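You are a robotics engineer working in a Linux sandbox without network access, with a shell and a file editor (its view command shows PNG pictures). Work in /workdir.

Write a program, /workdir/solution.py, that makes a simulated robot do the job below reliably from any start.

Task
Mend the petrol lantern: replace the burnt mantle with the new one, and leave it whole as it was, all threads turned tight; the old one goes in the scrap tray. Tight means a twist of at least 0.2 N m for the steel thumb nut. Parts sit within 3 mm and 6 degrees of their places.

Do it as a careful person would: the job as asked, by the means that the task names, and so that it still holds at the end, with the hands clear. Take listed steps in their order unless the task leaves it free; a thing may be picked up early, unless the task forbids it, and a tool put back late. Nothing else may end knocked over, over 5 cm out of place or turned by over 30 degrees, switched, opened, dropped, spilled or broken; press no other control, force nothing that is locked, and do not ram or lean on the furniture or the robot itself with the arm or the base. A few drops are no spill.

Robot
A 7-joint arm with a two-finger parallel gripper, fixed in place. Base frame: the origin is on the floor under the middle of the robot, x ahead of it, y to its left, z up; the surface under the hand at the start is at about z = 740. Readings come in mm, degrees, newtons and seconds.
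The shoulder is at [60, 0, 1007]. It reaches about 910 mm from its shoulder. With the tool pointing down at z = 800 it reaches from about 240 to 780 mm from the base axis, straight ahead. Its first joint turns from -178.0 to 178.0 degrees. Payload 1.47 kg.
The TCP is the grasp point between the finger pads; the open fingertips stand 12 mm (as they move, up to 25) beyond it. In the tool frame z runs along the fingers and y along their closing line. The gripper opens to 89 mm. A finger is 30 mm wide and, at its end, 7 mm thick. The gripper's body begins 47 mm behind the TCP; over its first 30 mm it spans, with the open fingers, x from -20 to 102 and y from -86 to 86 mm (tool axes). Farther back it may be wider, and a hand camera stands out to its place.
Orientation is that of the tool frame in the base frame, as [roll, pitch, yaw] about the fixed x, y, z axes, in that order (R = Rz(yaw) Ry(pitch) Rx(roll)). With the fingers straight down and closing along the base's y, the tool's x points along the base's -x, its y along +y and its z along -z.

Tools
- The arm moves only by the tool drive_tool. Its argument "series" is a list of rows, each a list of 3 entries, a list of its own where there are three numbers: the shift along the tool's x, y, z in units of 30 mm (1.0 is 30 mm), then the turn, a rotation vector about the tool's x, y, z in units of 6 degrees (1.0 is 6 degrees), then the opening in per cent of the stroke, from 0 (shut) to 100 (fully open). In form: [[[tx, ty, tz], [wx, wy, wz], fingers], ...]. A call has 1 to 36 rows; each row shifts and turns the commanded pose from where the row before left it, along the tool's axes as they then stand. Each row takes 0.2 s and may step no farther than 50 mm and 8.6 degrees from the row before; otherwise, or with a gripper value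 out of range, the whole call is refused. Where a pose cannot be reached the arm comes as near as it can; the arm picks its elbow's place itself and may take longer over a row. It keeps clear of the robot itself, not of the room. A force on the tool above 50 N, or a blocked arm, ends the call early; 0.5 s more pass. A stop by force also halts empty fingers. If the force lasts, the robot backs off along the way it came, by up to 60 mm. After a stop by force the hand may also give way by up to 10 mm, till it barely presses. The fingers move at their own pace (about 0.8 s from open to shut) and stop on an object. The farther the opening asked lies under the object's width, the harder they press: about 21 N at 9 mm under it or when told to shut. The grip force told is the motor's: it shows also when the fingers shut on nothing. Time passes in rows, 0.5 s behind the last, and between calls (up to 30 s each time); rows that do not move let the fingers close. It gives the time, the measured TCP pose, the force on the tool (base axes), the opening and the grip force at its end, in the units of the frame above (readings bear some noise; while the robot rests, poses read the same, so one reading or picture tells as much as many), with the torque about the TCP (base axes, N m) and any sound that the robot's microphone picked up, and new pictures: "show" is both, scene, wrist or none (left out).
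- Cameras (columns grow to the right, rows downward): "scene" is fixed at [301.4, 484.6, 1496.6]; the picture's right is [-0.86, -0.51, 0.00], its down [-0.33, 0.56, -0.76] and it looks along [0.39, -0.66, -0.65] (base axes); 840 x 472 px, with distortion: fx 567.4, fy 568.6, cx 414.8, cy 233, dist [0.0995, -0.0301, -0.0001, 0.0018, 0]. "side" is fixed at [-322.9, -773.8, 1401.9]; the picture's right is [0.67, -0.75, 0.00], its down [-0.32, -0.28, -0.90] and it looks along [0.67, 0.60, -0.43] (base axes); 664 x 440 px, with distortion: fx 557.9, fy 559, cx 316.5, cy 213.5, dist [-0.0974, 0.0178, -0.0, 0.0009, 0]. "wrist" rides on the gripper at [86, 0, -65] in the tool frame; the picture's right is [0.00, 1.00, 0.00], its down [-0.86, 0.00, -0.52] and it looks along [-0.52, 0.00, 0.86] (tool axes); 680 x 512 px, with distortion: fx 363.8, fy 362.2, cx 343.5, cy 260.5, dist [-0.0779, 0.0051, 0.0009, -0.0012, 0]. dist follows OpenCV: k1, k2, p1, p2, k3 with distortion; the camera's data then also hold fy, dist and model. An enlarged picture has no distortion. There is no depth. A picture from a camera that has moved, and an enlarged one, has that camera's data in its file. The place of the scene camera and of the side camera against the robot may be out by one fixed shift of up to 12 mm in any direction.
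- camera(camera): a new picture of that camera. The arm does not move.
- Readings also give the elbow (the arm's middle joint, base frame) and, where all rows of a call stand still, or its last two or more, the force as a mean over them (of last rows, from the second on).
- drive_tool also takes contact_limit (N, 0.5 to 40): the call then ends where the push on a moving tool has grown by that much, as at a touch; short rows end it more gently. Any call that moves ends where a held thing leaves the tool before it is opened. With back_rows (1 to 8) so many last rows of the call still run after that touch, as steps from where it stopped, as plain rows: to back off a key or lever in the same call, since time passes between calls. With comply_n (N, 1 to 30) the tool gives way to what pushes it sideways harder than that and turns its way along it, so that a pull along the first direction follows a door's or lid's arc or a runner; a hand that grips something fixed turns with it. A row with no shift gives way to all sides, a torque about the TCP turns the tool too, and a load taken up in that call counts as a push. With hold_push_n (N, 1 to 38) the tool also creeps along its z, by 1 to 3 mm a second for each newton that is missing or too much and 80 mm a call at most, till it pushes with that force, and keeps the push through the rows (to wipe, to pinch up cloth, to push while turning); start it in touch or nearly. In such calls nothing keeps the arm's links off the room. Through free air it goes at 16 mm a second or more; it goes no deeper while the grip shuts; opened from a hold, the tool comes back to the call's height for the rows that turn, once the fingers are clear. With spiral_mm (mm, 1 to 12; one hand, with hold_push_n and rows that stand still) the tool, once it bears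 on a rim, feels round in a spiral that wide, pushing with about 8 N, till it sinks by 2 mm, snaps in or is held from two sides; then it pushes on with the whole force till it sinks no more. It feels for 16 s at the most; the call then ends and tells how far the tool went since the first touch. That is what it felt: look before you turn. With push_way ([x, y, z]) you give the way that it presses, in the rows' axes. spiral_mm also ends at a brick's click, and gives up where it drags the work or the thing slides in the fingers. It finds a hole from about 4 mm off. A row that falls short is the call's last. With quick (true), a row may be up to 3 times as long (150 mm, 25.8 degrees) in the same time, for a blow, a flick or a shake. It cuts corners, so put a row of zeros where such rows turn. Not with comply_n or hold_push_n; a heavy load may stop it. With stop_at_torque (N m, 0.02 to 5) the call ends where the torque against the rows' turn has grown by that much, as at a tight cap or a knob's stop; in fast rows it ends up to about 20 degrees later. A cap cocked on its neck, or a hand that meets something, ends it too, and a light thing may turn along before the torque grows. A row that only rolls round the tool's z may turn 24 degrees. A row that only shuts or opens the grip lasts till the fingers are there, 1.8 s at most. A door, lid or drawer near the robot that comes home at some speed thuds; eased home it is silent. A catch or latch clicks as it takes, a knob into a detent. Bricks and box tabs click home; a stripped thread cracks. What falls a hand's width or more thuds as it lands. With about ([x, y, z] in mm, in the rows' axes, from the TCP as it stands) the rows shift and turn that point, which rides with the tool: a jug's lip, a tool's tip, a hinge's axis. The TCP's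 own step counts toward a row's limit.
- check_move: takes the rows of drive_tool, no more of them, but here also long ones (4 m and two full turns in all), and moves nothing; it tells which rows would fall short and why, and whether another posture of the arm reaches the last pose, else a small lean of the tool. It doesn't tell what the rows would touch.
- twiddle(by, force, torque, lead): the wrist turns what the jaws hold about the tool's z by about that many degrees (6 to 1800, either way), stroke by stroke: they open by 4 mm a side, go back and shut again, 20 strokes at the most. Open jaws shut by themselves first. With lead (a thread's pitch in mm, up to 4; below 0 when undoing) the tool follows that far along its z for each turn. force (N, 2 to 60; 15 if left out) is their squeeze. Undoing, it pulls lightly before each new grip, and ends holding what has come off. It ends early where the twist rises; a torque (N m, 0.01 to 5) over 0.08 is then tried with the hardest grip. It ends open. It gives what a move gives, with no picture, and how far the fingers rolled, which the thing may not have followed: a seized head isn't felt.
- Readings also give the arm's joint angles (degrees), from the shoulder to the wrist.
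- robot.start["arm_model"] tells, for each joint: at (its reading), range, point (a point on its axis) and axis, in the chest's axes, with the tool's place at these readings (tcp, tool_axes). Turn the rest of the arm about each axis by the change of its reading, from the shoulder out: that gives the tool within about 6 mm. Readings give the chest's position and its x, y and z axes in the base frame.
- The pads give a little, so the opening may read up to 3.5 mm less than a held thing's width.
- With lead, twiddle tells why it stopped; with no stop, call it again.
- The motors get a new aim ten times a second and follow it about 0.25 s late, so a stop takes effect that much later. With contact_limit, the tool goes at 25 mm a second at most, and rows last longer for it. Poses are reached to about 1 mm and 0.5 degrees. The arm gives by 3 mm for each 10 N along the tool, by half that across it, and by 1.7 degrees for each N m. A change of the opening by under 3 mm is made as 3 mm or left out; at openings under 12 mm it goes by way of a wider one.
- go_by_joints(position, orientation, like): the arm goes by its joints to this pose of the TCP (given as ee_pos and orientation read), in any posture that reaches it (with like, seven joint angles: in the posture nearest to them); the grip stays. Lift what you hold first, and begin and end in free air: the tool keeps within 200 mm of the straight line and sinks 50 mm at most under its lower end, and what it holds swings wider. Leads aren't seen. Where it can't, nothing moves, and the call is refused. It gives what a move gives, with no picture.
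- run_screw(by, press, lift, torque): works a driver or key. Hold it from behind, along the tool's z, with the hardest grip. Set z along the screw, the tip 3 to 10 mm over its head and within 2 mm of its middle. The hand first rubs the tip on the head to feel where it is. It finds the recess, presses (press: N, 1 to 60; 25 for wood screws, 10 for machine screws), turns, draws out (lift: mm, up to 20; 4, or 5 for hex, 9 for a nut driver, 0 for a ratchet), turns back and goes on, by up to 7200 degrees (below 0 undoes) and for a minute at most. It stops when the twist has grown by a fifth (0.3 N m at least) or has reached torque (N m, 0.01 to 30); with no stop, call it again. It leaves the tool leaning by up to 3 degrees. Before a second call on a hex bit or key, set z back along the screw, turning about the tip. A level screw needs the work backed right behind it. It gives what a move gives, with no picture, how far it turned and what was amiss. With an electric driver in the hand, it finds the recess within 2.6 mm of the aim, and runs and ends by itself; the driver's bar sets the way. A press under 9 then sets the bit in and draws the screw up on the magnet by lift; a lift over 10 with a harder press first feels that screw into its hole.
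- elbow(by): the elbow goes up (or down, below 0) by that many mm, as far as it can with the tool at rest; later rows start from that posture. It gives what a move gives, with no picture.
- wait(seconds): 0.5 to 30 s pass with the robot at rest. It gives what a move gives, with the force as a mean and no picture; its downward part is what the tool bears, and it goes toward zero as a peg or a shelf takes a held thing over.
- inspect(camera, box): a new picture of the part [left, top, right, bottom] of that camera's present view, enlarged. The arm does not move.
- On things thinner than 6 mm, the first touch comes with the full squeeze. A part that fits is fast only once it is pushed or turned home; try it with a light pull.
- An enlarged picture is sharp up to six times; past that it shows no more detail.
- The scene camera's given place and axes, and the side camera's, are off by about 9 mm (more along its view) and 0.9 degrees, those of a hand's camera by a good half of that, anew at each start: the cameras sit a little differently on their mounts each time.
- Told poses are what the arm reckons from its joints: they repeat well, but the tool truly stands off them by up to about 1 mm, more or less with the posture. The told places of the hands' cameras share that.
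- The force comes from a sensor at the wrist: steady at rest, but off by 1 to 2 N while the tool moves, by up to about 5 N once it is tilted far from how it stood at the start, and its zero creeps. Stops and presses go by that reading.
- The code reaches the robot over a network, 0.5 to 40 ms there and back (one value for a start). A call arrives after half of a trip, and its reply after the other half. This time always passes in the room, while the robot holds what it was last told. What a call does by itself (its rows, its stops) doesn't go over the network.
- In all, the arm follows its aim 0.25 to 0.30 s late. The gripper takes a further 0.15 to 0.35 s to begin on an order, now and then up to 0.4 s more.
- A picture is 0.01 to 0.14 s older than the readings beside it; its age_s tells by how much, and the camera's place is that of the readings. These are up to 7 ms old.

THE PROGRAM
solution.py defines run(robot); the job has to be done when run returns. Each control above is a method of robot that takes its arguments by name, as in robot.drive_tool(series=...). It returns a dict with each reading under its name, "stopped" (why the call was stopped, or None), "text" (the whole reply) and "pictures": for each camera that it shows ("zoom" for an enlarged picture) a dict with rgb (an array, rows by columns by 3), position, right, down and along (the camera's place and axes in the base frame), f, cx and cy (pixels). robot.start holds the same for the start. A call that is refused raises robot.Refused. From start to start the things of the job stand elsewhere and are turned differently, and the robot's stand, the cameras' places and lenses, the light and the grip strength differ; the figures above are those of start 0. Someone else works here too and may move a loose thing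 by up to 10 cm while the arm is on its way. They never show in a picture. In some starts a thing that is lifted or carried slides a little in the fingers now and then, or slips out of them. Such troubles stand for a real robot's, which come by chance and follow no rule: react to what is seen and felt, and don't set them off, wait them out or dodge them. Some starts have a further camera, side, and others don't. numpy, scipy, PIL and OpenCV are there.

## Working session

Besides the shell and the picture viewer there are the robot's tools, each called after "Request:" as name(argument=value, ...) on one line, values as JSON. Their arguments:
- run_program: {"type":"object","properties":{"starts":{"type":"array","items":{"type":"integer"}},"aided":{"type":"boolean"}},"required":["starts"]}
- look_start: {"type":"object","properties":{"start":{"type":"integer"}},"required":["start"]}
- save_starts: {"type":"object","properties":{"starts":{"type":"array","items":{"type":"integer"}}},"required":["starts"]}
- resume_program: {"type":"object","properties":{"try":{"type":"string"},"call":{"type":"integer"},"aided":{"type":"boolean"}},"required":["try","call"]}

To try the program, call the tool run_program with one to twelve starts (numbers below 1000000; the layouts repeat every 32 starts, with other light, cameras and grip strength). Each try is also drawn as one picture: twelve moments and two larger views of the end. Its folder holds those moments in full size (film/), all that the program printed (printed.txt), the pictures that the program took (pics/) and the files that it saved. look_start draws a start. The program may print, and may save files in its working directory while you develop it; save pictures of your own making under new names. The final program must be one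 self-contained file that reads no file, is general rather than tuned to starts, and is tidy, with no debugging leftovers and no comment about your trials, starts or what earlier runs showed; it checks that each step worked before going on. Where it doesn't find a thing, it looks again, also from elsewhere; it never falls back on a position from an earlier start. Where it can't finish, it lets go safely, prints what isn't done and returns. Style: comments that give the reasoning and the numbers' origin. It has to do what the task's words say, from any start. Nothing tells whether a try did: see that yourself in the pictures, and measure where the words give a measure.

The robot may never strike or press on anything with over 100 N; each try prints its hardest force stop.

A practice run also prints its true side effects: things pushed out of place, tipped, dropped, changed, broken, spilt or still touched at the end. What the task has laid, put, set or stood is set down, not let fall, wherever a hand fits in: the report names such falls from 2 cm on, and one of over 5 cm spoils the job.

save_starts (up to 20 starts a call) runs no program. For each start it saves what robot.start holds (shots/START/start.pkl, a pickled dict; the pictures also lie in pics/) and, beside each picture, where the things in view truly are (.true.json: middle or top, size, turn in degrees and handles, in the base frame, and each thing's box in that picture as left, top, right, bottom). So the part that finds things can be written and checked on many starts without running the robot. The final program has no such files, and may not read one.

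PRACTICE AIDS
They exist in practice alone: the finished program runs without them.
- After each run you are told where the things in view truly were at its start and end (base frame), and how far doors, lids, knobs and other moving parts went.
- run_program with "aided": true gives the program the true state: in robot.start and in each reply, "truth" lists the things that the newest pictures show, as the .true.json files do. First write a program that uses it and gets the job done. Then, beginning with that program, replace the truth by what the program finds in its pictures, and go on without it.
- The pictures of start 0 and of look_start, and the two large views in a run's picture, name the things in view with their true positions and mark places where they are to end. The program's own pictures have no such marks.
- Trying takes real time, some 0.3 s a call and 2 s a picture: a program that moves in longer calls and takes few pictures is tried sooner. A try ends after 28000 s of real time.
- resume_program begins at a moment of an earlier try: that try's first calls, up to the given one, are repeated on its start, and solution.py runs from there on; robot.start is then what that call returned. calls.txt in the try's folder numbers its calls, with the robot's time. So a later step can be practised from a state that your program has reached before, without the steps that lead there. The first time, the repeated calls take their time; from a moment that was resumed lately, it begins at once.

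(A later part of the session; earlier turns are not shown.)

```bash
cd /workdir && cat src/d_hand.py src/e_table.py
```

```text
# ---------------------------------------------------------------- the arm and its hand

class Dropped(Exception):
    """The part that was held has left the jaws."""


# A move by the joints may sink 50 under this height; the fingers still clear the leaflet then,
# and a held globe the studs.
TRANSIT = 1080.0
# From the arm model: the links between shoulder, elbow and wrist, the angles by which they
# differ from the axes of joints 3 and 5, and the TCP's place from the wrist.
UPPER_ARM, FOREARM, UPPER_CRANK, FORE_CRANK = 297.7, 351.2, 10.2, 12.7
WRIST_ALONG, WRIST_ASIDE = 247, 76
REACH = UPPER_ARM + FOREARM - 9  # the elbow stays a little bent


def angle_between(a, b, axis):
    return np.degrees(np.arctan2((np.cross(a, b) * axis).sum(-1), (a * b).sum(-1)))


def posture(pos, rot):
    """The wrist's place and the joint angles of the plain posture: elbow up, joint 3 at zero."""
    z = rot[..., 2]
    hinge = way(azimuth(pos) + 90)  # the axis of joint 6, which depends on the wrist's place in turn
    for _ in range(5):
        hinge = unit(hinge - (hinge * z).sum(-1)[..., None] * z)
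        wrist = pos - WRIST_ALONG * z - WRIST_ASIDE * np.cross(z, hinge)
        cos = (length(wrist - SHOULDER) ** 2 - UPPER_ARM ** 2 - FOREARM ** 2) / (2 * UPPER_ARM * FOREARM)
        bend = np.arccos(np.clip(cos, -1, 1))
        upper = (np.arctan2(radius(wrist), wrist[..., 2] - SHOULDER[2])
                 - np.arctan2(FOREARM * np.sin(bend), UPPER_ARM + FOREARM * np.cos(bend)))
        slope = (upper + bend + np.radians(FORE_CRANK))[..., None]
        forearm, left = np.sin(slope) * way(azimuth(wrist)) + np.cos(slope) * UP, way(azimuth(wrist) + 90)
        hinge = np.cross(forearm, z)
        hinge = unit(hinge * np.where((hinge * left).sum(-1) < 0, -1, 1)[..., None] + 1e-3 * left)
    joints = [azimuth(wrist), np.degrees(upper) - UPPER_CRANK, 0 * bend,
              np.degrees(bend) + UPPER_CRANK + FORE_CRANK, angle_between(left, hinge, forearm),
              angle_between(forearm, z, hinge), angle_between(np.cross(z, hinge), rot[..., 0], z)]
    return wrist, np.stack(joints, -1)


def overhead(pos, rot):
    """The place at transit height over pos, drawn in as far as the reach demands."""
    high = pos + np.maximum(TRANSIT - pos[..., 2:], 0) * UP
    wrist = posture(high, rot)[0]
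    allowed = np.sqrt(np.maximum((REACH - 5) ** 2 - (wrist[..., 2] - SHOULDER[2]) ** 2, 0))
    return high - np.maximum(radius(wrist) - allowed, 0)[..., None] * way(azimuth(wrist))


def box(xs, ys, zs):
    return np.array(list(itertools.product(xs, ys, zs)), float)


class Hand:
    """Turns wanted poses into rows for drive_tool and takes the wrist camera's pictures."""

    def __init__(self, robot):
        self.robot = robot
        self.opening = STROKE
        self.load = None  # the part that is being carried
        self.wood = 0.0   # the table's tints in this camera
        self.read(robot.start)
        self.aim = self.pose  # the commanded pose, from which the next rows step
        self.lens = Picture(robot.start["pictures"]["wrist"])
        self.told_mount = self.mount = self.pose.inverse() @ self.lens.camera

    def read(self, reply):
        rot = Rotation.from_euler("xyz", reply["orientation"], degrees=True).as_matrix()
        self.pose = Pose(reply["ee_pos"], rot)
        self.last_joint = reply["joint angles"][6]
        self.width = reply["gripper_width"]
        self.twist = np.array(reply["moment"]) @ rot[:, 2]
        if self.opening > 0:
            self.idle_twist = self.twist  # the sensor's zero creeps

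    def follow(self, reply, aim, limited=False):
        """Take in what a move tells. False if it ended early; only a limit may stop the arm."""
        self.read(reply)
        ended = reply["stopped"] or any(key.startswith("out of reach") for key in reply)
        self.aim = self.pose if ended else aim
        if self.load and self.width < self.load.width - 8:
            part, self.load = self.load, None
            part.pose = self.pose @ part.held
            raise Dropped
        if reply["stopped"] and not limited:
            raise Trouble(f"the arm was stopped: {reply['stopped']}")
        return not ended

    def row(self, shift=(0, 0, 0), spin=(0, 0, 0)):
        return [[float(x) / 30 for x in shift], [float(x) / 6 for x in spin], 100 * self.opening / STROKE]

    def drive(self, rows, **limits):
        """Run the rows. True if they ended early."""
        for first in range(0, len(rows), 36):
            series, aim = rows[first:first + 36], self.aim
            for shift, spin, _ in series:
                aim = aim @ Pose(30 * np.array(shift), turn(6 * np.array(spin)))
            if not self.follow(self.robot.drive_tool(series=series, **limits), aim, bool(limits)):
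                return True
        return False

    def rows_to(self, goal, step):
        """A straight move that turns the way round which the last joint (+-175) allows."""
        here = self.aim
        swing = wrap(tool_yaw(goal.rot) - tool_yaw(here.rot))
        last_joint = self.last_joint + wrap(azimuth(goal.pos) - azimuth(here.pos)) - swing
        if abs(last_joint) > 168 and abs(swing) > 5:
            swing += 360 * np.sign(last_joint)
        lean = turn_of(here.rot.T @ turn(-swing * UP) @ goal.rot)
        shift = goal.pos - here.pos
        n = int(np.ceil(max(length(shift) / step, (abs(swing) + length(lean)) / 8, 1)))
        rots = [turn(swing * i / n * UP) @ here.rot @ turn(lean * i / n) for i in range(n + 1)]
        return [self.row(shift @ a / n, turn_of(a.T @ b)) for a, b in zip(rots, rots[1:])]

    def move(self, goal, step=40.0, then=(), **limits):
        stopped = self.drive(self.rows_to(goal, step) + [*then, self.row()], **limits)
        # Each move ends some 0.3 mm off by chance. Only a part of such a miss is taken for an
        # error in the reckoned aim; a large one means that the aim was lost.
        miss, askew = self.pose.pos - self.aim.pos, turn_of(self.aim.rot.T @ self.pose.rot)
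        gain = 0.3 if length(miss) < 2 and length(askew) < 1.5 else 1
        self.aim = Pose(self.aim.pos + gain * miss, self.aim.rot @ turn(gain * askew))
        return stopped

    def settle(self, goal, within=0.4):
        """The arm leaves out steps of under 1 mm, so a miss is mended by way of a hop of 2."""
        for _ in range(3):
            miss = (goal.pos - self.pose.pos) * [1, 1, 0.5]
            if length(miss) < within and length(turn_of(self.pose.rot.T @ goal.rot)) < 0.7:
                return
            self.move(goal.shifted(2 * UP), then=[self.row(-2 * UP @ goal.rot)])
        if length(goal.pos - self.pose.pos) > 4:
            raise Trouble("the arm does not reach a pose")

    def shift(self, by, step, **limits):
        n = max(1, int(np.ceil(length(by) / step)))
        return self.drive([self.row(by @ self.aim.rot / n)] * n + [self.row()], **limits)

    def roll(self, angle, step=24.0, **limits):
        """Turn about the tool's axis; above zero is clockwise as seen from above."""
        n = max(1, int(np.ceil(abs(angle) / step)))
        return self.drive([self.row(spin=(0, 0, angle / n))] * n, **limits)

    def grip(self, opening):
        self.opening = opening
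        self.drive([self.row()])

    def rise(self):
        if self.pose.pos[2] < TRANSIT - 5:
            self.move(Pose(overhead(self.pose.pos, self.pose.rot), self.pose.rot))

    def travel(self, goal):
        """Up, across and down again.

        Across it goes by the joints, into the plain posture: over long rows the elbow would
        drift aside until the first joint is at its end.
        """
        self.rise()
        top = Pose(overhead(goal.pos, goal.rot), goal.rot)
        angles = Rotation.from_matrix(top.rot).as_euler("xyz", degrees=True)
        try:
            self.follow(self.robot.go_by_joints(position=top.pos.tolist(), orientation=angles.tolist(),
                                                like=posture(top.pos, top.rot)[1].tolist()), top)
        except self.robot.Refused:
            self.move(top)
        if goal.pos[2] < TRANSIT:
            self.move(goal)

    def look(self, point=None, half=None):
        """The whole view, or an enlarged one that spans half to either side of the point."""
        camera = self.lens.camera = self.pose @ self.mount
        if point is None:
            data = self.robot.camera(camera="wrist")["pictures"]["wrist"]
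        else:
            size = np.minimum(half * self.lens.scale(point) * np.array([1, 0.85]), self.lens.size / 2)
            middle = np.clip(self.lens.project(point), size, self.lens.size - size)
            corners = [int(x) for x in np.r_[middle - size, middle + size]]
            data = self.robot.inspect(camera="wrist", box=corners)["pictures"]["zoom"]
        picture = Picture(data, camera, self.wood)
        for side in (-1, 1):  # each finger's tip, and the thicker part and the links behind it
            for thick, end in ((8, 26), (14, 9), (40, -14)):
                ys = side * (self.width / 2 + np.array([0, thick]))
                picture.cover(self.pose.apply(box((-16, 16), ys, (-45, end))))
        return picture


# ---------------------------------------------------------------- room on the table

def gap(beside, above):
    """Signed distance from an upright prism, given that from its side and from its top."""
    return np.hypot(np.maximum(beside, 0), np.maximum(above, 0)) + np.minimum(np.maximum(beside, above), 0)


def hand_balls(opening):
    """The hand as balls (x, y, z, radius) in the tool frame; the fingertips come first."""
    y = opening / 2
    tips = [(x, s * (y + 4), 19, 6) for x in (-10, 10) for s in (-1, 1)]
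    pairs = [(0, y + 7, -3, 14), (0, y + 22, -35, 22), (0, 28, -85, 40), (84, 20, -68, 24)]
    middle = [(45, 0, -72, 25), (0, 0, -140, 45), (0, 0, -195, 45), (0, 0, -247, 55)]
    return np.array(tips + [(x, s * y, z, r) for x, y, z, r in pairs for s in (-1, 1)] + middle, float)


def back_off(rot):
    """The 50 mm from a grasp to the place where the hand waits and looks."""
    return 50 * unit(UP - rot[..., 2])


class Table:
    """A map of where the bare table top has been seen; all else counts as an obstacle."""

    CELL, HALF = 5, 700
    LOW, TALL = 32, 265  # the heights of the mantle's block and of the leaflet

    def __init__(self, middle):
        ticks = np.arange(-self.HALF, self.HALF + 1, self.CELL)
        self.middle = at_height(middle, TABLE)
        self.cells = self.middle + box(ticks, ticks, [0]).reshape(len(ticks), len(ticks), 3)
        self.bare = np.zeros(self.cells.shape[:2], bool)

    def add(self, picture):
        tint, seen = picture.lookup(picture.tints(), picture.project(self.cells))
        self.clear(seen & is_wood(tint))

    def clear_round(self, point, r):
        """Take a thing off the map that is known by its own shape and place."""
        self.clear(apart(self.cells, point) < r)

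    def clear(self, cells):
        def distance(mask):
            return self.CELL * cv2.distanceTransform((~mask).astype(np.uint8), cv2.DIST_L2, 5)

        self.bare |= cells
        blocked = distance(distance(self.bare) > 7) < 8  # without specks of grain
        # What is over 140 wide is not the tray or the block, but the leaflet or the table's end.
        # The leaflet stands behind the work; the table's near edge lies within 480 of the robot.
        wide = blocked & (distance(distance(~blocked) > 70) < 100)
        self.to_any, self.to_wide = distance(blocked), distance(wide)
        self.to_tall = distance(wide & (radius(self.cells) > 480))

    def at(self, field, points):
        i = np.rint((points - self.middle + self.HALF)[..., :2] / self.CELL).astype(int)
        i = np.clip(i, 0, len(field) - 1)
        return field[i[..., 0], i[..., 1]]

    def places(self, around, near, far, margin):
        """Places between near and far from around, at least margin from leaflet and table's end."""
        places = disc(around, far)
        return places[(apart(places, around) > near) & (self.at(self.to_wide, places) > margin)]

    def gaps(self, points, posts):
        """Distances to the nearest obstacle; posts are further ones, as (place, radius, height)."""
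        z = points[..., 2] - TABLE
        gaps = [gap(self.at(self.to_any, points), z - self.LOW),
                gap(self.at(self.to_tall, points), z - self.TALL)]
        return np.min(gaps + [gap(apart(points, p) - r, z - top) for p, r, top in posts], 0)

    def costs(self, poses, opening, posts):
        """How ill each tool pose and the way down to it suit; 0 is 25 mm of room all round."""
        pos, rot = np.array([p.pos for p in poses]), np.array([p.rot for p in poses])
        balls = hand_balls(opening)
        radii = np.r_[balls[:, 3], 60, 55, 55]
        wait = pos + back_off(rot)
        top = overhead(wait, rot)
        room, far = np.inf, False
        for here in [pos] + [wait + (top - wait) * s for s in (0, 0.25, 0.5, 0.75)]:
            wrist, joints = posture(here, rot)
            forearm = [wrist + unit(SHOULDER - wrist) * s for s in (0, 70, 140)]
            centres = np.concatenate([here[:, None] + np.einsum("nij,bj->nbi", rot, balls[:, :3]),
                                      np.stack(forearm, 1)], 1)
            gaps = self.gaps(centres, posts)
            gaps[:, 4:] = np.minimum(gaps[:, 4:], centres[:, 4:, 2] - TABLE + 15)
            room = np.minimum(room, gaps - radii)
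            far = far | (length(wrist - SHOULDER) > REACH) | (radius(wrist) < 200)
            # The wrist's joints are to stay 25 and more off their stops.
            far = far | (np.abs(joints[:, 5] - 40) > 110) | (np.abs(joints[:, 6]) > 148)
        return (np.maximum(25 - room, 0) ** 2).sum(1) / 100 + np.where(far, np.inf, 0)
```

```bash
cd /workdir && sed -n 1,400p src/f_job.py
```

```text
# ---------------------------------------------------------------- the job

@dataclass(eq=False)
class Part:
    """A loose part of the lantern and how it is handled."""
    name: str
    shape: Shape
    radius: float
    height: float
    seat: np.ndarray    # its place on the lantern
    entry: float        # the height over the seat at which it can first touch
    hover: float        # the height over the seat for the last look
    width: float        # between the shut jaws
    opening: float      # of the jaws that go round it
    grip_z: float       # the TCP's height over its foot
    waist: float        # where along its axis it is taken when it is not upright
    leans: tuple        # the angles of its axis from upright at which it can rest on the table
    least: float        # the share of its edges that must fit; other things reach about 0.1 less
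    colour: object = None
    fitted: bool = True
    rest: np.ndarray = None  # where it sits on the lantern, if not in its seat
    pose: Pose = None        # where it was last seen
    held: Pose = None        # its pose in the tool frame

    @property
    def middle(self):
        return self.pose.apply(self.height / 2 * UP)

    def resting(self, place, rot):
        """Its pose on the table with that orientation and with its middle over the place."""
        r, z = self.shape.bodies[0][1].T
        middle = np.max(r * length(rot[:2, 2]) - (z - self.height / 2) * rot[2, 2])
        return Pose(at_height(place, TABLE + middle) - self.height / 2 * rot[:, 2], rot)


# The fingertips stand 25 beyond the TCP. The grips put them 10 over a nut's foot, where they
# clear the hood as they circle; 12 under the rim of the hood's cap; and about 25 under the tops
# of globe and mantle. A nut is let go where its thread begins, six turns of 1 mm over its seat.
NUT_TURNS = 6
SWEEP = 145  # a stroke turns the last joint from this angle to its opposite; its stops are at 175
TIGHT = 0.2  # N m, as the task asks


def new_nut(side):
    return Part("nut", NUT, 13, 18, np.array([side * POST_X, 0, NUT_Z + NUT_TURNS]), entry=8, hover=26,
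                width=24.5, opening=40, grip_z=35.5, waist=12.7, leans=(0, 50, 90, 180), least=0.55,
                colour=is_grey, rest=np.array([side * POST_X, 0, NUT_Z]))


def new_hood():
    return Part("hood", HOOD, 66, 48, HOOD_Z * UP, entry=17, hover=47,
                width=42, opening=60, grip_z=52, waist=42, leans=(0,), least=0.5, colour=is_red)


def new_globe():
    return Part("globe", GLOBE, 29, 82, PLATE_Z * UP, entry=7, hover=75,
                width=58, opening=78, grip_z=76, waist=55, leans=(0, 90), least=0.38)


def new_mantle(name, colour, fitted):
    return Part(name, MANTLE, 13, 46, BURNER_Z * UP, entry=22, hover=44,
                width=26, opening=46, grip_z=44, waist=27, leans=(0, 90), least=0.5,
                colour=colour, fitted=fitted)


FIT = 0.4  # the share of its edges at which a shape counts as found


class Job:
    def __init__(self, robot):
        self.robot, self.hand = robot, Hand(robot)
        self.nuts, self.hood, self.globe = [new_nut(-1), new_nut(1)], new_hood(), new_globe()
        self.burnt = new_mantle("burnt mantle", is_dark, fitted=True)
        self.mantle = new_mantle("new mantle", is_white, fitted=False)
        self.parts = self.nuts + [self.hood, self.globe, self.burnt, self.mantle]
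        self.lantern = self.table = self.tray = None
        self.views, self.sightings = [], []
        self.carried, self.spun = np.zeros(3), 0.0  # how far the lantern has been taken from its place

    # ------------------------------------------------------------ looking about

    def look_down_on(self, point, half, z=TRANSIT):
        """A picture from over the point; a tilt of 31 makes the camera look straight down."""
        point = polar(max(radius(point), 300), azimuth(point), point[2])
        rot = tool(azimuth(point), np.clip((radius(point) - 350) / 5, 0, 31))
        self.hand.travel(Pose(overhead(at_height(point, z), rot), rot))
        return self.hand.look(point, half) if half else self.hand.look()

    def overview(self, around):
        """Five views from 440 over the table, each with the tool's pose."""
        views = []
        for offset in (36, 18, 0, -18, -36):
            bearing = azimuth(around) + offset
            goal = Pose(polar(np.clip(radius(around), 480, 620), bearing, 1180), tool(bearing, 31))
            self.hand.travel(goal)
            views.append((self.hand.look(), self.hand.pose))
        self.hand.wood = np.median([p.tints()[::4, ::4] + p.wood for p, _ in views[1:4]], (0, 1, 2))
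        for picture, _ in views:
            picture.wood = self.hand.wood
        return views

    def survey(self):
        """Find the lantern, correct the camera by it, and map the table round it."""
        ahead = polar(550, azimuth(self.hand.pose.pos), TABLE)
        first = [Picture(data) for data in self.robot.start["pictures"].values()]
        guesses = find_colours(first, LANTERN_COLOURS, disc(ahead, 750), 0.1)[:2]
        for guess in guesses + [polar(550, azimuth(ahead) + a, TABLE) for a in (0, 50, -50)]:
            views = self.overview(guess)
            found = find_colours([p for p, _ in views], LANTERN_COLOURS, disc(guess, 500), 0.15)
            if found and apart(found[0], guess) > 120:
                views = self.overview(found[0])
            if found and self.find_lantern(found[0]):
                break
        else:
            raise Trouble("the lantern is not to be seen")
        self.calibrate()
        self.table = Table(self.lantern.pos)
        for picture, pose in views:
            picture.camera = pose @ self.hand.mount
            self.table.add(picture)
        self.table.clear_round(self.lantern.pos, 100)
        self.views = [p for p, _ in views]

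    def lantern_now(self):
        return lantern_shape(self.hood.fitted, [side for side, n in zip((-1, 1), self.nuts) if n.fitted],
                             self.burnt.fitted or self.mantle.fitted)

    def find_lantern(self, near):
        """Look for the lantern from above, whichever way it is turned."""
        picture = self.look_down_on(at_height(near, TABLE + NUT_Z), 130, z=1130)
        before = self.lantern.yaw if self.lantern else azimuth(near) + 90
        poses = [Pose(near, turn((before + a) * UP)) for a in range(-90, 90, 5)]
        share, pose = match(picture, self.lantern_now(), poses, grid(32, 2.5), 2.5, (5, 5, 8, 0, 0, 3))
        if share >= 0.6 * FIT:
            self.lantern = Pose(at_height(pose.pos, TABLE), pose.rot)
        return share >= 0.6 * FIT

    def calibrate(self):
        """The camera sits up to 10 mm off its told place. Seen from four sides the nuts show where."""
        hand, shape, views = self.hand, self.lantern_now(), []
        bearing = azimuth(self.lantern.pos)
        skew = wrap(self.lantern.yaw + 90 - bearing, 180)
        for twist, z in ((-150, 1045), (-30, 1080), (30, 1040), (150, 1070)):
            rot = tool(bearing + np.clip(skew + twist, -150, 150))
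            place = overhead(at_height(self.lantern.pos, z) - 20 * rot[:, 0], rot)
            hand.travel(Pose(at_height(place, z), rot))
            views.append((hand.look(self.lantern.apply(NUT_Z * UP), 110), hand.pose))
        for reach, heights in ((25, (-8, 0, 8)), (4, (0,))):
            self.sightings = []
            for picture, pose in views:
                picture.camera = pose @ hand.mount
                poses = [self.lantern.shifted(z * UP) for z in heights]
                seen = match(picture, shape, poses, grid(reach, 2), 2, (5, 5, 8, 0, 0, 2))[1]
                for side, nut in zip((-1, 1), self.nuts):
                    self.sight_nut(side, picture, pose, seen.apply(nut.rest))
            places = self.adjust_mount()
            line = places[1] - places[-1]
            self.lantern = Pose(at_height(places[-1] + line / 2, TABLE), turn(heading(line) * UP))

    def sight_nut(self, key, picture, pose, near):
        share, nut = match(picture, NUT, [Pose(near)], grid(3, 0.7), 0.7, (5, 5, 5, 0, 0, 0))
        if share >= FIT:
            self.sightings.append((key, pose, picture.camera.inverse().apply(nut.apply(18 * UP))))

    def adjust_mount(self):
        """The camera's place on the hand at which all rays to the same nut meet on its top."""
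        hand, top = self.hand, TABLE + NUT_Z + 18
        keys = sorted({key for key, _, _ in self.sightings})
        if min(sum(key == side for key, _, _ in self.sightings) for side in (-1, 1)) < 2:
            raise Trouble("the nuts are not to be seen")

        def unpack(x):
            mount = Pose(hand.told_mount.pos + x[:3], turn(x[3:6]) @ hand.told_mount.rot)
            return mount, {key: at_height(p, top) for key, p in zip(keys, x[6:].reshape(-1, 2))}

        def misses(x):
            # Each miss is divided by what is to be expected: 0.15 for a ray, and the given
            # 5 mm and 0.5 degrees for the camera.
            mount, places = unpack(x)
            rays = []
            for key, pose, seen in self.sightings:
                p = (pose @ mount).inverse().apply(places[key])
                rays += list(p[:2] - seen[:2] * p[2] / seen[2])
            spacing = apart(places[1], places[-1]) - 2 * POST_X
            return np.r_[np.array(rays) / 0.15, spacing / 0.05, x[:3] / 5, x[3:6] / 0.5]

        first = {key: (pose @ hand.mount).apply(seen)[:2] for key, pose, seen in self.sightings}
        x = np.r_[np.zeros(6), np.ravel([first[key] for key in keys])]
        for loss in ("linear", "soft_l1"):
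            x = least_squares(misses, x, loss=loss, f_scale=2).x
        hand.mount, places = unpack(x)
        return places

    def sight_lantern(self, picture):
        """Correct the lantern's pose from a close view. False if it is not where it was."""
        share, pose = match(picture, self.lantern_now(), [self.lantern], grid(5, 1), 1, (1, 1, 0.3, 0, 0, 1))
        if share >= 0.75 * FIT:
            self.lantern = Pose(at_height(pose.pos, TABLE), pose.rot)
        return share >= 0.75 * FIT

    def seek_lantern(self):
        """The lantern has been moved, or the view was bad: look for it afresh."""
        last = self.lantern.pos
        pictures = [self.look_down_on(last, None, z=1150)]
        pattern = LANTERN_COLOURS if self.hood.fitted else LANTERN_COLOURS[1:]
        if not any(self.find_lantern(p) for p in find_colours(pictures, pattern, disc(last, 200), 0.1) + [last]):
            raise Trouble("the lantern is no longer to be seen")

    def find_on_table(self, picture, part, reach):
        """Look for the part within reach of its last place, in each way in which it can rest."""
        last, scale = part.middle, picture.scale(part.middle)
        coloured = part.colour(picture.tints()) if part.colour else np.ones_like(picture.covered)
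        coloured = cv2.dilate(coloured.astype(np.uint8), np.ones((int(part.radius * scale) | 1,) * 2))
        taken = [(self.lantern.pos, 60)] + [(other.middle, min(other.radius, 29) + 7) for other in self.parts
                                            if other is not part and other.pose and not other.fitted]
        # The wider the search, the better some other thing may fit by chance.
        needed, found = part.least - (0.1 if reach < 10 else 0), None
        for lean in sorted(part.leans, key=lambda lean: abs(lean - part.pose.lean)):
            yaws = range(0, 360, 12) if lean % 180 else range(-90, 90, 6) if part is self.hood else [0]
            poses = [part.resting(last, turn((part.pose.yaw + a) * UP) @ turn([0, lean, 0])) for a in yaws]
            step = max(1.0, 2.5 / scale, part.radius / 12 if lean else 0)
            shifts = grid(reach, step)
            middles = poses[0].apply(part.height / 2 * UP) + shifts
            hit, seen = picture.lookup(coloured, picture.project(middles))
            keep = seen & (hit > 0) & np.all([apart(middles, place) > r for place, r in taken], 0)
            if keep.any() and needed < part.least + 0.3:
                freedom = (3, 3, 0.3, *[0.9 * bool(lean % 90)] * 2, 5 * (len(poses) > 1))
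                share, pose = match(picture, part.shape, poses, shifts[keep], step, freedom)
                if share >= needed:  # another way of resting has to fit clearly better
                    needed, found = share + 0.08, pose
        part.pose = found or part.pose
        return found is not None

    def find_on_lantern(self, part):
        """Look for the part in its seat or stuck over it, and note where it sits."""
        seat = self.lantern @ Pose(part.seat)
        self.hand.travel(Pose(seat.apply((part.grip_z + 50) * UP), self.tool_at_lantern(part)))
        picture = self.hand.look(seat.apply(part.height / 2 * UP), part.radius + 40)
        poses = [Pose(seat.pos + z * UP, turn(a * UP) @ seat.rot) for z in np.arange(0, part.entry + 4, 3)
                 for a in (range(-12, 13, 3) if part is self.hood else [0])]
        share, pose = match(picture, part.shape, poses, grid(8, 1.2), 1.2, (2, 2, 3, 4, 4, 3 * (part is self.hood)))
        part.rest = self.lantern.inverse().apply(pose.pos)
        return share >= part.least

    def seek(self, part, places=()):
        """Look down on these places, then round the part's last place and round the lantern."""
        places = list(places) or [at_height(part.middle, TABLE)]
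        places += list(places[0] + ring(170, 0, 6)) + list(self.lantern.pos + ring(260, 0, 8))
        for place in places:
            if 250 < radius(place) < 950:
                picture = self.look_down_on(place, 170)
                self.table.add(picture)
                picture.cover(self.lantern.apply(np.vstack([ring(74, 0), ring(74, 70), ring(62, 112)])))
                for _ in range(3):
                    part.pose = Pose(place, turn(part.pose.yaw * UP) if part.pose else np.eye(3))
                    if not self.find_on_table(picture, part, 170):
                        break
                    # An enlarged picture tells the part from what only looks like it from afar.
                    if self.find_on_table(self.hand.look(part.middle, part.radius + 45), part, 10):
                        self.table.clear_round(part.middle, 28)
                        return
                    picture.cover(part.middle + ring(15, 0))
        raise Trouble(f"the {part.name} is not to be found")

    def find_mantle(self):
        places = self.table.places(self.lantern.pos, 80, 480, 12)
        self.seek(self.mantle, find_colours(self.views, MANTLE_COLOURS, places, 0.2) or [self.lantern.pos])

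    def find_tray(self):
        for attempt in range(3):
            found = find_colours(self.views, TRAY_COLOURS, self.table.places(self.lantern.pos, 110, 480, 40), 0.3)
            if found:
                self.tray = found[0]
                return
            around = polar(radius(self.lantern.pos), azimuth(self.lantern.pos) + 25 * (-1) ** attempt, TABLE)
            self.views = [p for p, _ in self.overview(around)]
        raise Trouble("the scrap tray is not to be seen")

    # ------------------------------------------------------------ choosing poses

    def posts(self, but):
        """The lantern and the loose parts as upright cylinders: (place, radius, height)."""
        posts = [(self.lantern.pos, 78, 110), (self.lantern.pos, 42, 237 if self.hood.fitted else 190)]
        posts += [(self.lantern.apply(nut.seat), 14, 210) for nut in self.nuts]
        return posts + [(p.middle, max(p.radius, p.height / 2), p.height) for p in self.parts
                        if p.pose and not p.fitted and p is not but]

    def choose(self, part, poses, dislike):
        """The cost and index of the tool pose with the most room and the least dislike."""
        costs = self.table.costs(poses, part.opening, self.posts(part)) + dislike
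        return costs.min(), costs.argmin()

    def grasps(self, part, pose):
        """The tool poses that could take the part off the table, and a dislike for each."""
        options = []
        if pose.lean < 30:
            yaws = pose.yaw + np.array([-90, 90]) if part is self.hood else np.arange(0, 360, 12)
            for yaw, tilt in itertools.product(yaws, (0, 8, 16, 24, 32, 40, 48)):
                # The middle of the pads, 10 beyond the TCP, stays at the same place on the part.
                rot = tool(yaw, tilt)
                options.append((Pose(pose.apply((part.grip_z - 10) * UP) - 10 * rot[:, 2], rot),
                                (tilt > 0) * 4 + tilt / 8 + abs(wrap(yaw - azimuth(pose.pos))) / 200))
        else:
            # Tilted towards its foot, the hand can stand a lying part up by swinging back to -30.
            # One that is upside down gets onto its side that way. The pads' lowest corner takes
            # it, 2.5 or more over the table. The jaws turn it if they come a little askew.
            waist, axis = pose.apply(part.waist * UP), heading(pose.rot[:, 2])
            yaws = range(0, 360, 15) if pose.lean > 135 else axis + np.array([166, 180, 194, -14, 0, 14])
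            for yaw, tilt in itertools.product(yaws, (0, 15, 30, 40, 48, 60)):
                rot, skew = tool(yaw, tilt), abs(wrap(yaw - axis, 180)) * (pose.lean < 135)
                grasp = Pose(waist - rot @ [-10 * np.sin(np.radians(tilt)), 0, 18.5], rot)
                grasp = grasp.shifted(max(TABLE + 2.5 - grasp.apply(np.array([-15, 0, 25]))[2], 0) * UP)
                helps = tilt == 60 if pose.lean > 135 else -rot[:, 2] @ pose.rot[:, 2] > 0.85 and skew < 1
                options.append((grasp, 0 if helps and part is not self.burnt else 6 + tilt / 15 + skew / 4))
        return [p for p, _ in options], np.array([d for _, d in options])

    def free_spots(self, part):
        """Places on the bare table, and a dislike for those near its edges or near other things."""
        bearing = azimuth(self.lantern.pos)
        spots = np.array([polar(r, bearing + a, TABLE) for r in range(340, 600, 30) for a in range(-68, 69, 4)])
        room = self.table.gaps(spots, self.posts(part)) - part.radius
        margin = self.table.at(self.table.to_wide, spots) - part.radius
        dislike = np.maximum(55 - room, 0) / 4 + np.maximum(110 - margin, 0) / 15
        best = np.argsort(dislike + apart(spots, self.hand.pose.pos) / 100)
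        best = best[(room[best] > 15) & (margin[best] > 25)][:60]
        return spots[best], dislike[best]

    # ------------------------------------------------------------ taking and setting down

    def close_on(self, part):
        """Shut the jaws and check by their width that the part is between them."""
        self.hand.grip(0)
        if abs(self.hand.width - part.width) > 4:
            self.hand.grip(part.opening)
            return False
        part.held = self.hand.pose.inverse() @ part.pose
        return True

    def take_from_table(self, part):
        hand = self.hand
        for attempt in range(8):
            poses, dislike = self.grasps(part, part.pose)
            cost, i = self.choose(part, poses, dislike)
            if not np.isfinite(cost):
                raise Trouble(f"the {part.name} lies out of reach")
            grasp, away = poses[i], back_off(poses[i].rot)
            hand.rise()
            hand.grip(part.opening)
            hand.travel(grasp.shifted(away))
            # One look on the way in and one with the jaws round it, in case it has been moved.
            for reach, within in ((20, 12), (6, 4)):
                before = part.pose
                seen = self.find_on_table(hand.look(part.middle, part.radius + reach + 22), part, reach)
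                axis_turned = length(part.pose.rot[:, 2] - before.rot[:, 2]) > 0.2
                if not seen or axis_turned or apart(part.middle, before.apply(part.height / 2 * UP)) > within:
                    break
                spin = wrap(part.pose.yaw - before.yaw, 180) if part is self.hood else 0
                moved = part.pose.apply(part.height / 2 * UP) - before.apply(part.height / 2 * UP)
                grasp = Pose(grasp.pos + moved * [1, 1, 0], turn(spin * UP) @ grasp.rot)
                if reach == 20:
                    hand.settle(grasp.shifted(away), 1)
                    if hand.move(grasp, 5, contact_limit=4):
                        break
            else:
                hand.settle(grasp, 0.6)
                if self.close_on(part):
                    self.measure_grasp(part)
                    hand.load = part
                    hand.shift(away, 10)
                    return
            hand.move(grasp.shifted(away), 15)
            self.seek(part)
        raise Trouble(f"the {part.name} could not be taken")

    def measure_grasp(self, part):
        """The part still rests on the table, so one picture tells how the jaws have shifted it."""
        hand, pose = self.hand, part.pose
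        picture = hand.look(part.middle, part.radius + 22)
        waist = pose.apply(part.waist * UP)
        spin = wrap(tool_yaw(hand.pose.rot) - heading(pose.rot[:, 2]), 180) if 30 < pose.lean < 135 else 0
        rot = turn(spin * UP) @ pose.rot
        centred = Pose(waist - hand.pose.rot[:, 1] * hand.pose.inverse().apply(waist)[1] - part.waist * rot[:, 2], rot)
        freedom = (1, 1, 0.2, 0, 0, 2 if part is self.hood or spin else 0)
        share, pose = match(picture, part.shape, [centred], grid(2.5, 0.5), 0.5, freedom)
        part.held = hand.pose.inverse() @ (pose if share >= 0.75 * FIT else centred)

    def lower(self, depth, limit):
        """Go down until something is touched; slowly, since a stop comes 0.25 s late."""
        return self.hand.shift(-depth * UP, 1.2, contact_limit=limit)

    def release(self, part):
        self.hand.load = None
        part.pose = self.hand.pose @ part.held
        self.hand.grip(part.opening)

    def set_down(self, part, goal):
        """From the waiting place go down to goal until the part stands, and let go of it."""
        hand = self.hand
```

```bash
cd /workdir && sed -n 401,800p src/f_job.py
```

```text
        hand.settle(goal.shifted(back_off(goal.rot)), 2)
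        touched = hand.move(goal.shifted(14 * UP), 5, contact_limit=4) or self.lower(20, 3)
        # A part that has slid up in the fingers stands lower than reckoned.
        if not touched and hand.pose.pos[2] > TABLE + 34:
            self.lower(hand.pose.pos[2] - TABLE - 30, 3)
        self.release(part)
        hand.move(hand.pose.shifted(back_off(goal.rot)), 15)

    def park(self, part):
        """Stand the held part on a free spot. One that cannot be stood up from this grasp is
        laid on its side, the way round that lets the next grasp do it."""
        hand, held = self.hand, part.held
        rot = hand.pose.rot @ held.rot
        stand = -held.rot[2, 2] > 0.65
        aside = -hand.pose.rot[:, 2] if rot[2, 2] < -0.7 else rot[:, 2]
        rot = swing_onto(rot[:, 2], UP if stand else unit(aside * [1, 1, 0])) @ rot
        spots, crowded = self.free_spots(part)
        if not len(spots):
            raise Trouble(f"there is no free spot for the {part.name}")
        rests = [part.resting(spot, turn(a * UP) @ rot) for spot in spots for a in range(0, 360, 20)]
        poses = [rest @ held.inverse() for rest in rests]
        dislike = np.array([apart(p.pos, hand.pose.pos) / 100
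                            + abs(wrap(tool_yaw(p.rot) - tool_yaw(hand.pose.rot))) / 200 for p in poses])
        dislike += np.repeat(crowded, 18)
        if not stand:
            grasps, dislikes = self.grasps(part, rests[0])
            again = rests[0].inverse() @ grasps[dislikes.argmin()]
            dislike += self.table.costs([rest @ again for rest in rests], part.opening, self.posts(part))
        cost, i = self.choose(part, poses, dislike)
        if not np.isfinite(cost):
            raise Trouble(f"there is no room to set the {part.name} down")
        hand.travel(poses[i].shifted(back_off(poses[i].rot)))
        self.set_down(part, poses[i])
        part.pose = Pose(at_height(part.pose.pos, rests[i].pos[2]), rests[i].rot)

    # ------------------------------------------------------------ work on the lantern

    def tool_at_lantern(self, part):
        """The hood is held with the jaws along its ears. For the rest the jaws pass between the
        posts, turned 35 off square so that the near stud does not hide the burner."""
        offsets = (-90, 90) if part is self.hood else (-145, -35, 35, 145)
        bearing = azimuth(self.lantern.pos)
        return tool(min(self.lantern.yaw + np.array(offsets), key=lambda y: abs(wrap(y - bearing))))

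    def reach_into_lantern(self, part, seat, clear, tilt=0):
        """Bring the open jaws round a part of the lantern, after a look from clear above it."""
        hand = self.hand
        for attempt in range(4):
            rot = self.tool_at_lantern(part) if not tilt else tool(azimuth(self.lantern.pos), tilt)
            hand.grip(part.opening)
            hand.travel(Pose(self.lantern.apply(seat) + (part.grip_z + clear) * UP, rot))
            if not self.sight_lantern(hand.look(self.lantern.apply(160 * UP), 100)):
                self.seek_lantern()
                continue
            part.pose = self.lantern @ Pose(seat)
            grasp = Pose(part.pose.apply(part.grip_z * UP), rot)
            hand.settle(grasp.shifted(clear * UP), 0.8)
            if not hand.move(grasp, 5, contact_limit=4):
                hand.settle(grasp, 0.6)
                return
            hand.move(grasp.shifted(clear * UP), 15)
        raise Trouble(f"the jaws do not get round the {part.name}")

    def carry_lantern(self, shift, spin):
        """Lift the whole lantern by its cap, and set it down shifted and turned that much."""
        hand = self.hand
        tilt = np.clip((max(radius(self.lantern.pos), radius(self.lantern.pos + shift)) - 620) / 4, 1, 35)
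        self.reach_into_lantern(self.hood, self.hood.seat - 2 * UP, 45, tilt)
        before = self.lantern
        if self.close_on(self.hood):
            # Its 16 N bend the arm by 8 mm, so it hangs free only after more than that.
            start = hand.pose
            held = start.inverse() @ self.lantern
            hand.shift(13 * UP, 2)
            hand.move(Pose(hand.pose.pos + shift, turn(spin * UP) @ start.rot), 8)
            hand.shift((start.pos[2] - hand.pose.pos[2] - 1) * UP, 2, contact_limit=25)
            self.lantern = Pose(at_height((hand.pose @ held).pos, TABLE), turn(spin * UP) @ self.lantern.rot)
            hand.grip(self.hood.opening)
        hand.shift(45 * UP, 15)
        if not self.sight_lantern(hand.look(self.lantern.apply(160 * UP), 100)):
            self.seek_lantern()
        self.carried += self.lantern.pos - before.pos
        self.spun += wrap(self.lantern.yaw - before.yaw)

    def draw_lantern_near(self):
        """The nuts are turned with the tool upright, which the arm can do out to a radius of 662,
        and the globe is lifted out to 635. A lantern beyond that is brought in for the time."""
        for attempt in range(4):
            bearing, r = azimuth(self.lantern.pos), radius(self.lantern.pos)
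            if r < 640 and max(radius(self.lantern.apply(nut.seat)) for nut in self.nuts) < 666:
                return
            skew = wrap(self.lantern.yaw + 90 - bearing, 180)
            spin = 0 if attempt else -np.clip(skew, -20, 20)
            inward = r - min(633, 660 - POST_X * abs(np.sin(np.radians(skew + spin))))
            self.carry_lantern(-inward * way(bearing), spin)
        raise Trouble("the lantern could not be brought within reach")

    def put_lantern_back(self):
        for attempt in range(2):
            if length(self.carried) > 10 or abs(self.spun) > 8:
                self.carry_lantern(-self.carried, -self.spun)

    def lift_out(self, part):
        """Draw the gripped part straight up, clear of what it sat on."""
        hand = self.hand
        start = hand.pose
        hand.load = part
        # 12 N is less than the lantern weighs, so a part that sticks does not lift it.
        if hand.shift((part.entry + 4) * UP, 2.5, contact_limit=12):
            hand.move(start, 5)
            self.release(part)
            return False
        part.fitted = False
        hand.shift((part.hover - part.entry - 4) * UP, 15)
        return True

    def lift_off(self, part):
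        for attempt in range(3):
            self.reach_into_lantern(part, part.seat if part.rest is None else part.rest, 45)
            if self.close_on(part) and self.lift_out(part):
                return
            self.hand.shift(45 * UP, 15)
        raise Trouble(f"the {part.name} does not come off")

    def take_off(self, part):
        """Take a part off the lantern and stand it on the table."""
        for attempt in range(4):
            try:
                self.unscrew(part) if part.shape is NUT else self.lift_off(part)
                self.park(part)
            except Dropped:
                self.find_dropped(part)
            if not part.fitted:
                return
        raise Trouble(f"the {part.name} keeps falling back onto the lantern")

    def find_dropped(self, part):
        """A part that slips out over its seat may well fall back into it."""
        print(f"The {part.name} slipped out of the fingers.")
        self.hand.rise()
        self.hand.grip(part.opening)
        part.fitted = apart(part.middle, self.lantern.apply(part.seat)) < 30 and self.find_on_lantern(part)
        if not part.fitted:
            self.seek(part)

    def scrap_burnt_mantle(self):
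        hand, part = self.hand, self.burnt
        for attempt in range(5):
            try:
                self.lift_off(part) if part.fitted else self.take_from_table(part)
                for _ in range(3):
                    here = hand.pose @ part.held
                    low = here.pos[2] - min(here.pos[2], here.apply(27 * UP)[2] - part.radius)
                    rests = [Pose(self.tray + (4 + low) * UP, turn(a * UP) @ here.rot) for a in range(0, 360, 15)]
                    poses = [rest @ part.held.inverse() for rest in rests]
                    poses = [Pose(p.pos, p.rot @ turn([0, t, 0])) for t in (0, 10, 20, 30) for p in poses]
                    self.table.clear_round(self.tray, 50)
                    cost, i = self.choose(part, poses, np.repeat([0, 2, 3, 4], len(rests)))
                    if not np.isfinite(cost):
                        raise Trouble("the scrap tray is out of reach")
                    hand.travel(poses[i].shifted(back_off(poses[i].rot)))
                    found = find_colours([hand.look()], TRAY_COLOURS, disc(self.tray, 130), 0.3)
                    if found and apart(found[0], self.tray) < 18:
                        self.set_down(part, poses[i])
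                        return
                    self.views = [self.look_down_on(self.tray, None, z=1100)]
                    self.find_tray()
                raise Trouble("the scrap tray does not stay in sight")
            except Dropped:
                self.find_dropped(part)
        raise Trouble("the burnt mantle could not be carried to the tray")

    def measure_held(self, part, picture):
        """See whether the part has slid or swung in the jaws, and mask it for the lantern's fit."""
        hand = self.hand
        pose = hand.pose @ part.held
        share = refine(picture, part.shape, pose, (0.1, 0.1, 0.1, 0, 0, 0), reaches=(0.4,))[0]
        x, y, z = hand.pose.rot.T
        pad = hand.pose.apply(10 * UP)
        turns = [turn(a * y) @ turn(b * z) for a in range(-24, 25, 4)
                 for b in (range(-15, 16, 3) if part is self.hood else [0])]
        swung = [Pose(pad + t @ (pose.pos - pad), t @ pose.rot) for t in turns]
        freedom = (2, 0.3, 2, 2 if part is self.hood else 0.3, 3, 2 if part is self.hood else 0)
        free_share, free = match(picture, part.shape, swung, grid(14, 1.2, x, z), 1.2, freedom, hand.pose.rot)
        if free_share > share + 0.1:
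            share, pose = free_share, free
            part.held = hand.pose.inverse() @ pose
        if not part.shape.glass:
            for middle, profile, _ in part.shape.bodies[:1]:
                picture.cover(pose.apply(np.vstack([ring(r + 0.5, h) for r, h in profile])))
            if part is self.hood:
                picture.cover(pose.apply(box((-66.5, 66.5), (-13.5, 13.5), (0, 3))))
        return share >= 0.75 * FIT

    def goal_for(self, part, height):
        """The tool pose that holds the part upright, that high over its seat."""
        hand = self.hand
        now = hand.pose @ part.held
        lean = swing_onto(now.rot[:, 2], UP)
        if part is self.hood:
            spin = wrap(self.lantern.yaw - heading(lean @ now.rot[:, 0]))
        else:
            spin = wrap(tool_yaw(self.tool_at_lantern(part)) - tool_yaw(lean @ hand.pose.rot))
        seat = Pose(self.lantern.apply(part.seat + height * UP), turn(spin * UP) @ lean @ now.rot)
        return seat @ part.held.inverse()

    def insert(self, part):
        """Put the held part on its seat and let go. False if it has to be gripped anew."""
        hand = self.hand
        hand.travel(self.goal_for(part, part.hover))
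        # If it lands on an edge, the next tries aim a little to each side.
        for aside in [np.zeros(3)] * 2 + list(ring(1.0, 0, 4)) + list(ring(1.8, 0, 6)):
            picture = hand.look(self.lantern.apply(part.seat + (part.hover + 10) * UP), part.radius + 50)
            if not self.measure_held(part, picture) or (hand.pose @ part.held).lean > 15:
                return False
            if not self.sight_lantern(picture):
                self.seek_lantern()
                hand.travel(self.goal_for(part, part.hover))
                continue
            goal = self.goal_for(part, 0).shifted(aside)
            hand.settle(goal.shifted(part.hover * UP), 0.8)
            if not hand.move(goal.shifted((part.entry + 4) * UP), 5, contact_limit=4):
                self.lower(part.entry + 10, 6)
            if hand.pose.pos[2] - goal.pos[2] < 3:
                self.release(part)
                part.fitted = True
                return True
            hand.move(goal.shifted(part.hover * UP), 10)
        return False

    def put_on(self, part):
        """Fetch a part from the table and put it on the lantern."""
        hand = self.hand
        for attempt in range(8):
            try:
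                self.take_from_table(part)
                # Only a grasp from straight above fits between the posts.
                if part.held.rot[2, 2] < -0.99 and self.insert(part):
                    if part.shape is not NUT:
                        hand.shift(45 * UP, 15)
                    return
                self.park(part)
            except Dropped:
                self.find_dropped(part)
                if part.fitted:
                    self.take_off(part)
        raise Trouble(f"the {part.name} does not go into its place")

    # ------------------------------------------------------------ the nuts

    def centre_on(self, nut, joint):
        """Open, bring the last joint to that angle and grip the nut anew, right on its axis.

        Off its axis, the turning hand would walk the lantern across the table.
        Returns how far the nut stands over its tightened place.
        """
        hand = self.hand
        for attempt in range(3):
            hand.grip(32)  # any wider, and the circling fingers would brush the hood's cap
            hand.roll(joint - hand.last_joint)
            poses = [nut.pose.shifted(z * UP) for z in (-2, 0, 2)]
            share, pose = match(hand.look(nut.middle, 35), NUT, poses, grid(4, 0.7), 0.7, (2, 2, 2, 0, 0, 0))
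            if share >= FIT:
                nut.pose = pose
                hand.settle(Pose(pose.apply(nut.grip_z * UP), tool(tool_yaw(hand.pose.rot))))
                if self.close_on(nut):
                    return pose.pos[2] - TABLE - NUT_Z
            hand.shift(40 * UP, 10)
            self.reach_into_lantern(nut, at_height(nut.seat, nut.pose.pos[2] - TABLE), 40)
        raise Trouble("a nut is not between the jaws")

    def sight_nut_in_jaws(self, nut):
        """Two views half a turn apart correct the camera just where held parts are seen."""
        hand = self.hand
        hand.grip(32)
        for joint in (-30, 150):
            hand.roll(joint - hand.last_joint)
            self.sight_nut(2 + self.nuts.index(nut), hand.look(nut.middle, 35), hand.pose, nut.pose.pos)
        self.adjust_mount()

    def unscrew(self, nut):
        hand = self.hand
        self.reach_into_lantern(nut, nut.rest, 40)
        if nut.rest[2] == NUT_Z:
            self.sight_nut_in_jaws(nut)
        for _ in range(20):
            height = self.centre_on(nut, SWEEP)
            hand.roll(-2 * SWEEP)
            if height + 2 * SWEEP / 360 > NUT_TURNS - 0.5:
                # A light pull tells whether the thread has let go.
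                start = hand.aim
                if hand.shift(3 * UP, 0.6, contact_limit=3):
                    hand.move(start)
                elif self.lift_out(nut):
                    return
        raise Trouble("a nut does not come off")

    def screw_on(self, nut):
        hand = self.hand
        self.put_on(nut)
        for _ in range(16):
            height = self.centre_on(nut, -SWEEP)
            if height > NUT_TURNS - 1.5:
                hand.shift(-1.2 * UP, 1.2)  # about 3 N, so that the thread takes
            if hand.roll(2 * SWEEP, stop_at_torque=0.12) and height < 2:
                break
        else:
            raise Trouble("a nut does not run down its stud")
        twist = next((t for t in map(self.tighten, [nut] * 3) if t >= TIGHT + 0.01), None)
        hand.grip(32)
        hand.shift(40 * UP, 15)
        if twist is None:
            raise Trouble(f"the jaws slip round a nut before it has {TIGHT} N m")
        print(f"A nut is tightened with {twist:.2f} N m.")

    def tighten(self, nut):
        """Turn on in small steps, and return the greatest twist read.

        The seated nut gains 0.01 N m a degree. The jaws slip over its knurl every 30 degrees, at
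        0.24 N m or more by their strength, and each such slip takes it a little farther.
        """
        hand, most = self.hand, 0
        self.centre_on(nut, -90)
        for _ in range(60):
            hand.roll(2.5)
            most = max(most, hand.idle_twist - hand.twist)
            if most >= 1.4 * TIGHT:
                break
        return most

    def check(self):
        picture = self.look_down_on(self.lantern.apply(NUT_Z * UP), 110, z=1100)
        if not self.sight_lantern(picture):
            raise Trouble("the lantern does not look whole")

    def let_go(self):
        """Set down whatever is held and take the hand out of the way."""
        hand = self.hand
        try:
            if hand.load:
                self.park(hand.load)
            else:
                hand.grip(min(hand.width + 8, STROKE))
            hand.rise()
        except (Trouble, Dropped, self.robot.Refused) as why:
            print(f"The hand could not be cleared: {why}")


def run(robot):
    job = Job(robot)
    steps = [("find the lantern", job.survey),
             ("find the scrap tray", job.find_tray),
             ("find the new mantle", job.find_mantle),
             ("bring the lantern within reach", job.draw_lantern_near),
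             ("take the first nut off", lambda: job.take_off(job.nuts[0])),
             ("take the second nut off", lambda: job.take_off(job.nuts[1])),
             ("take the hood off", lambda: job.take_off(job.hood)),
             ("take the globe off", lambda: job.take_off(job.globe)),
             ("put the burnt mantle in the tray", job.scrap_burnt_mantle),
             ("put the new mantle on", lambda: job.put_on(job.mantle)),
             ("put the globe on", lambda: job.put_on(job.globe)),
             ("put the hood on", lambda: job.put_on(job.hood)),
             ("screw the first nut on", lambda: job.screw_on(job.nuts[0])),
             ("screw the second nut on", lambda: job.screw_on(job.nuts[1])),
             ("put the lantern back in its place", job.put_lantern_back),
             ("check the lantern", job.check)]
    for i, (_, step) in enumerate(steps):
        try:
            step()
        except (Trouble, robot.Refused) as why:
            job.let_go()
            print(f"Stopped: {why}. Not done: {'; '.join(name for name, _ in steps[i:])}.")
            return
    print("The lantern is mended.")
```

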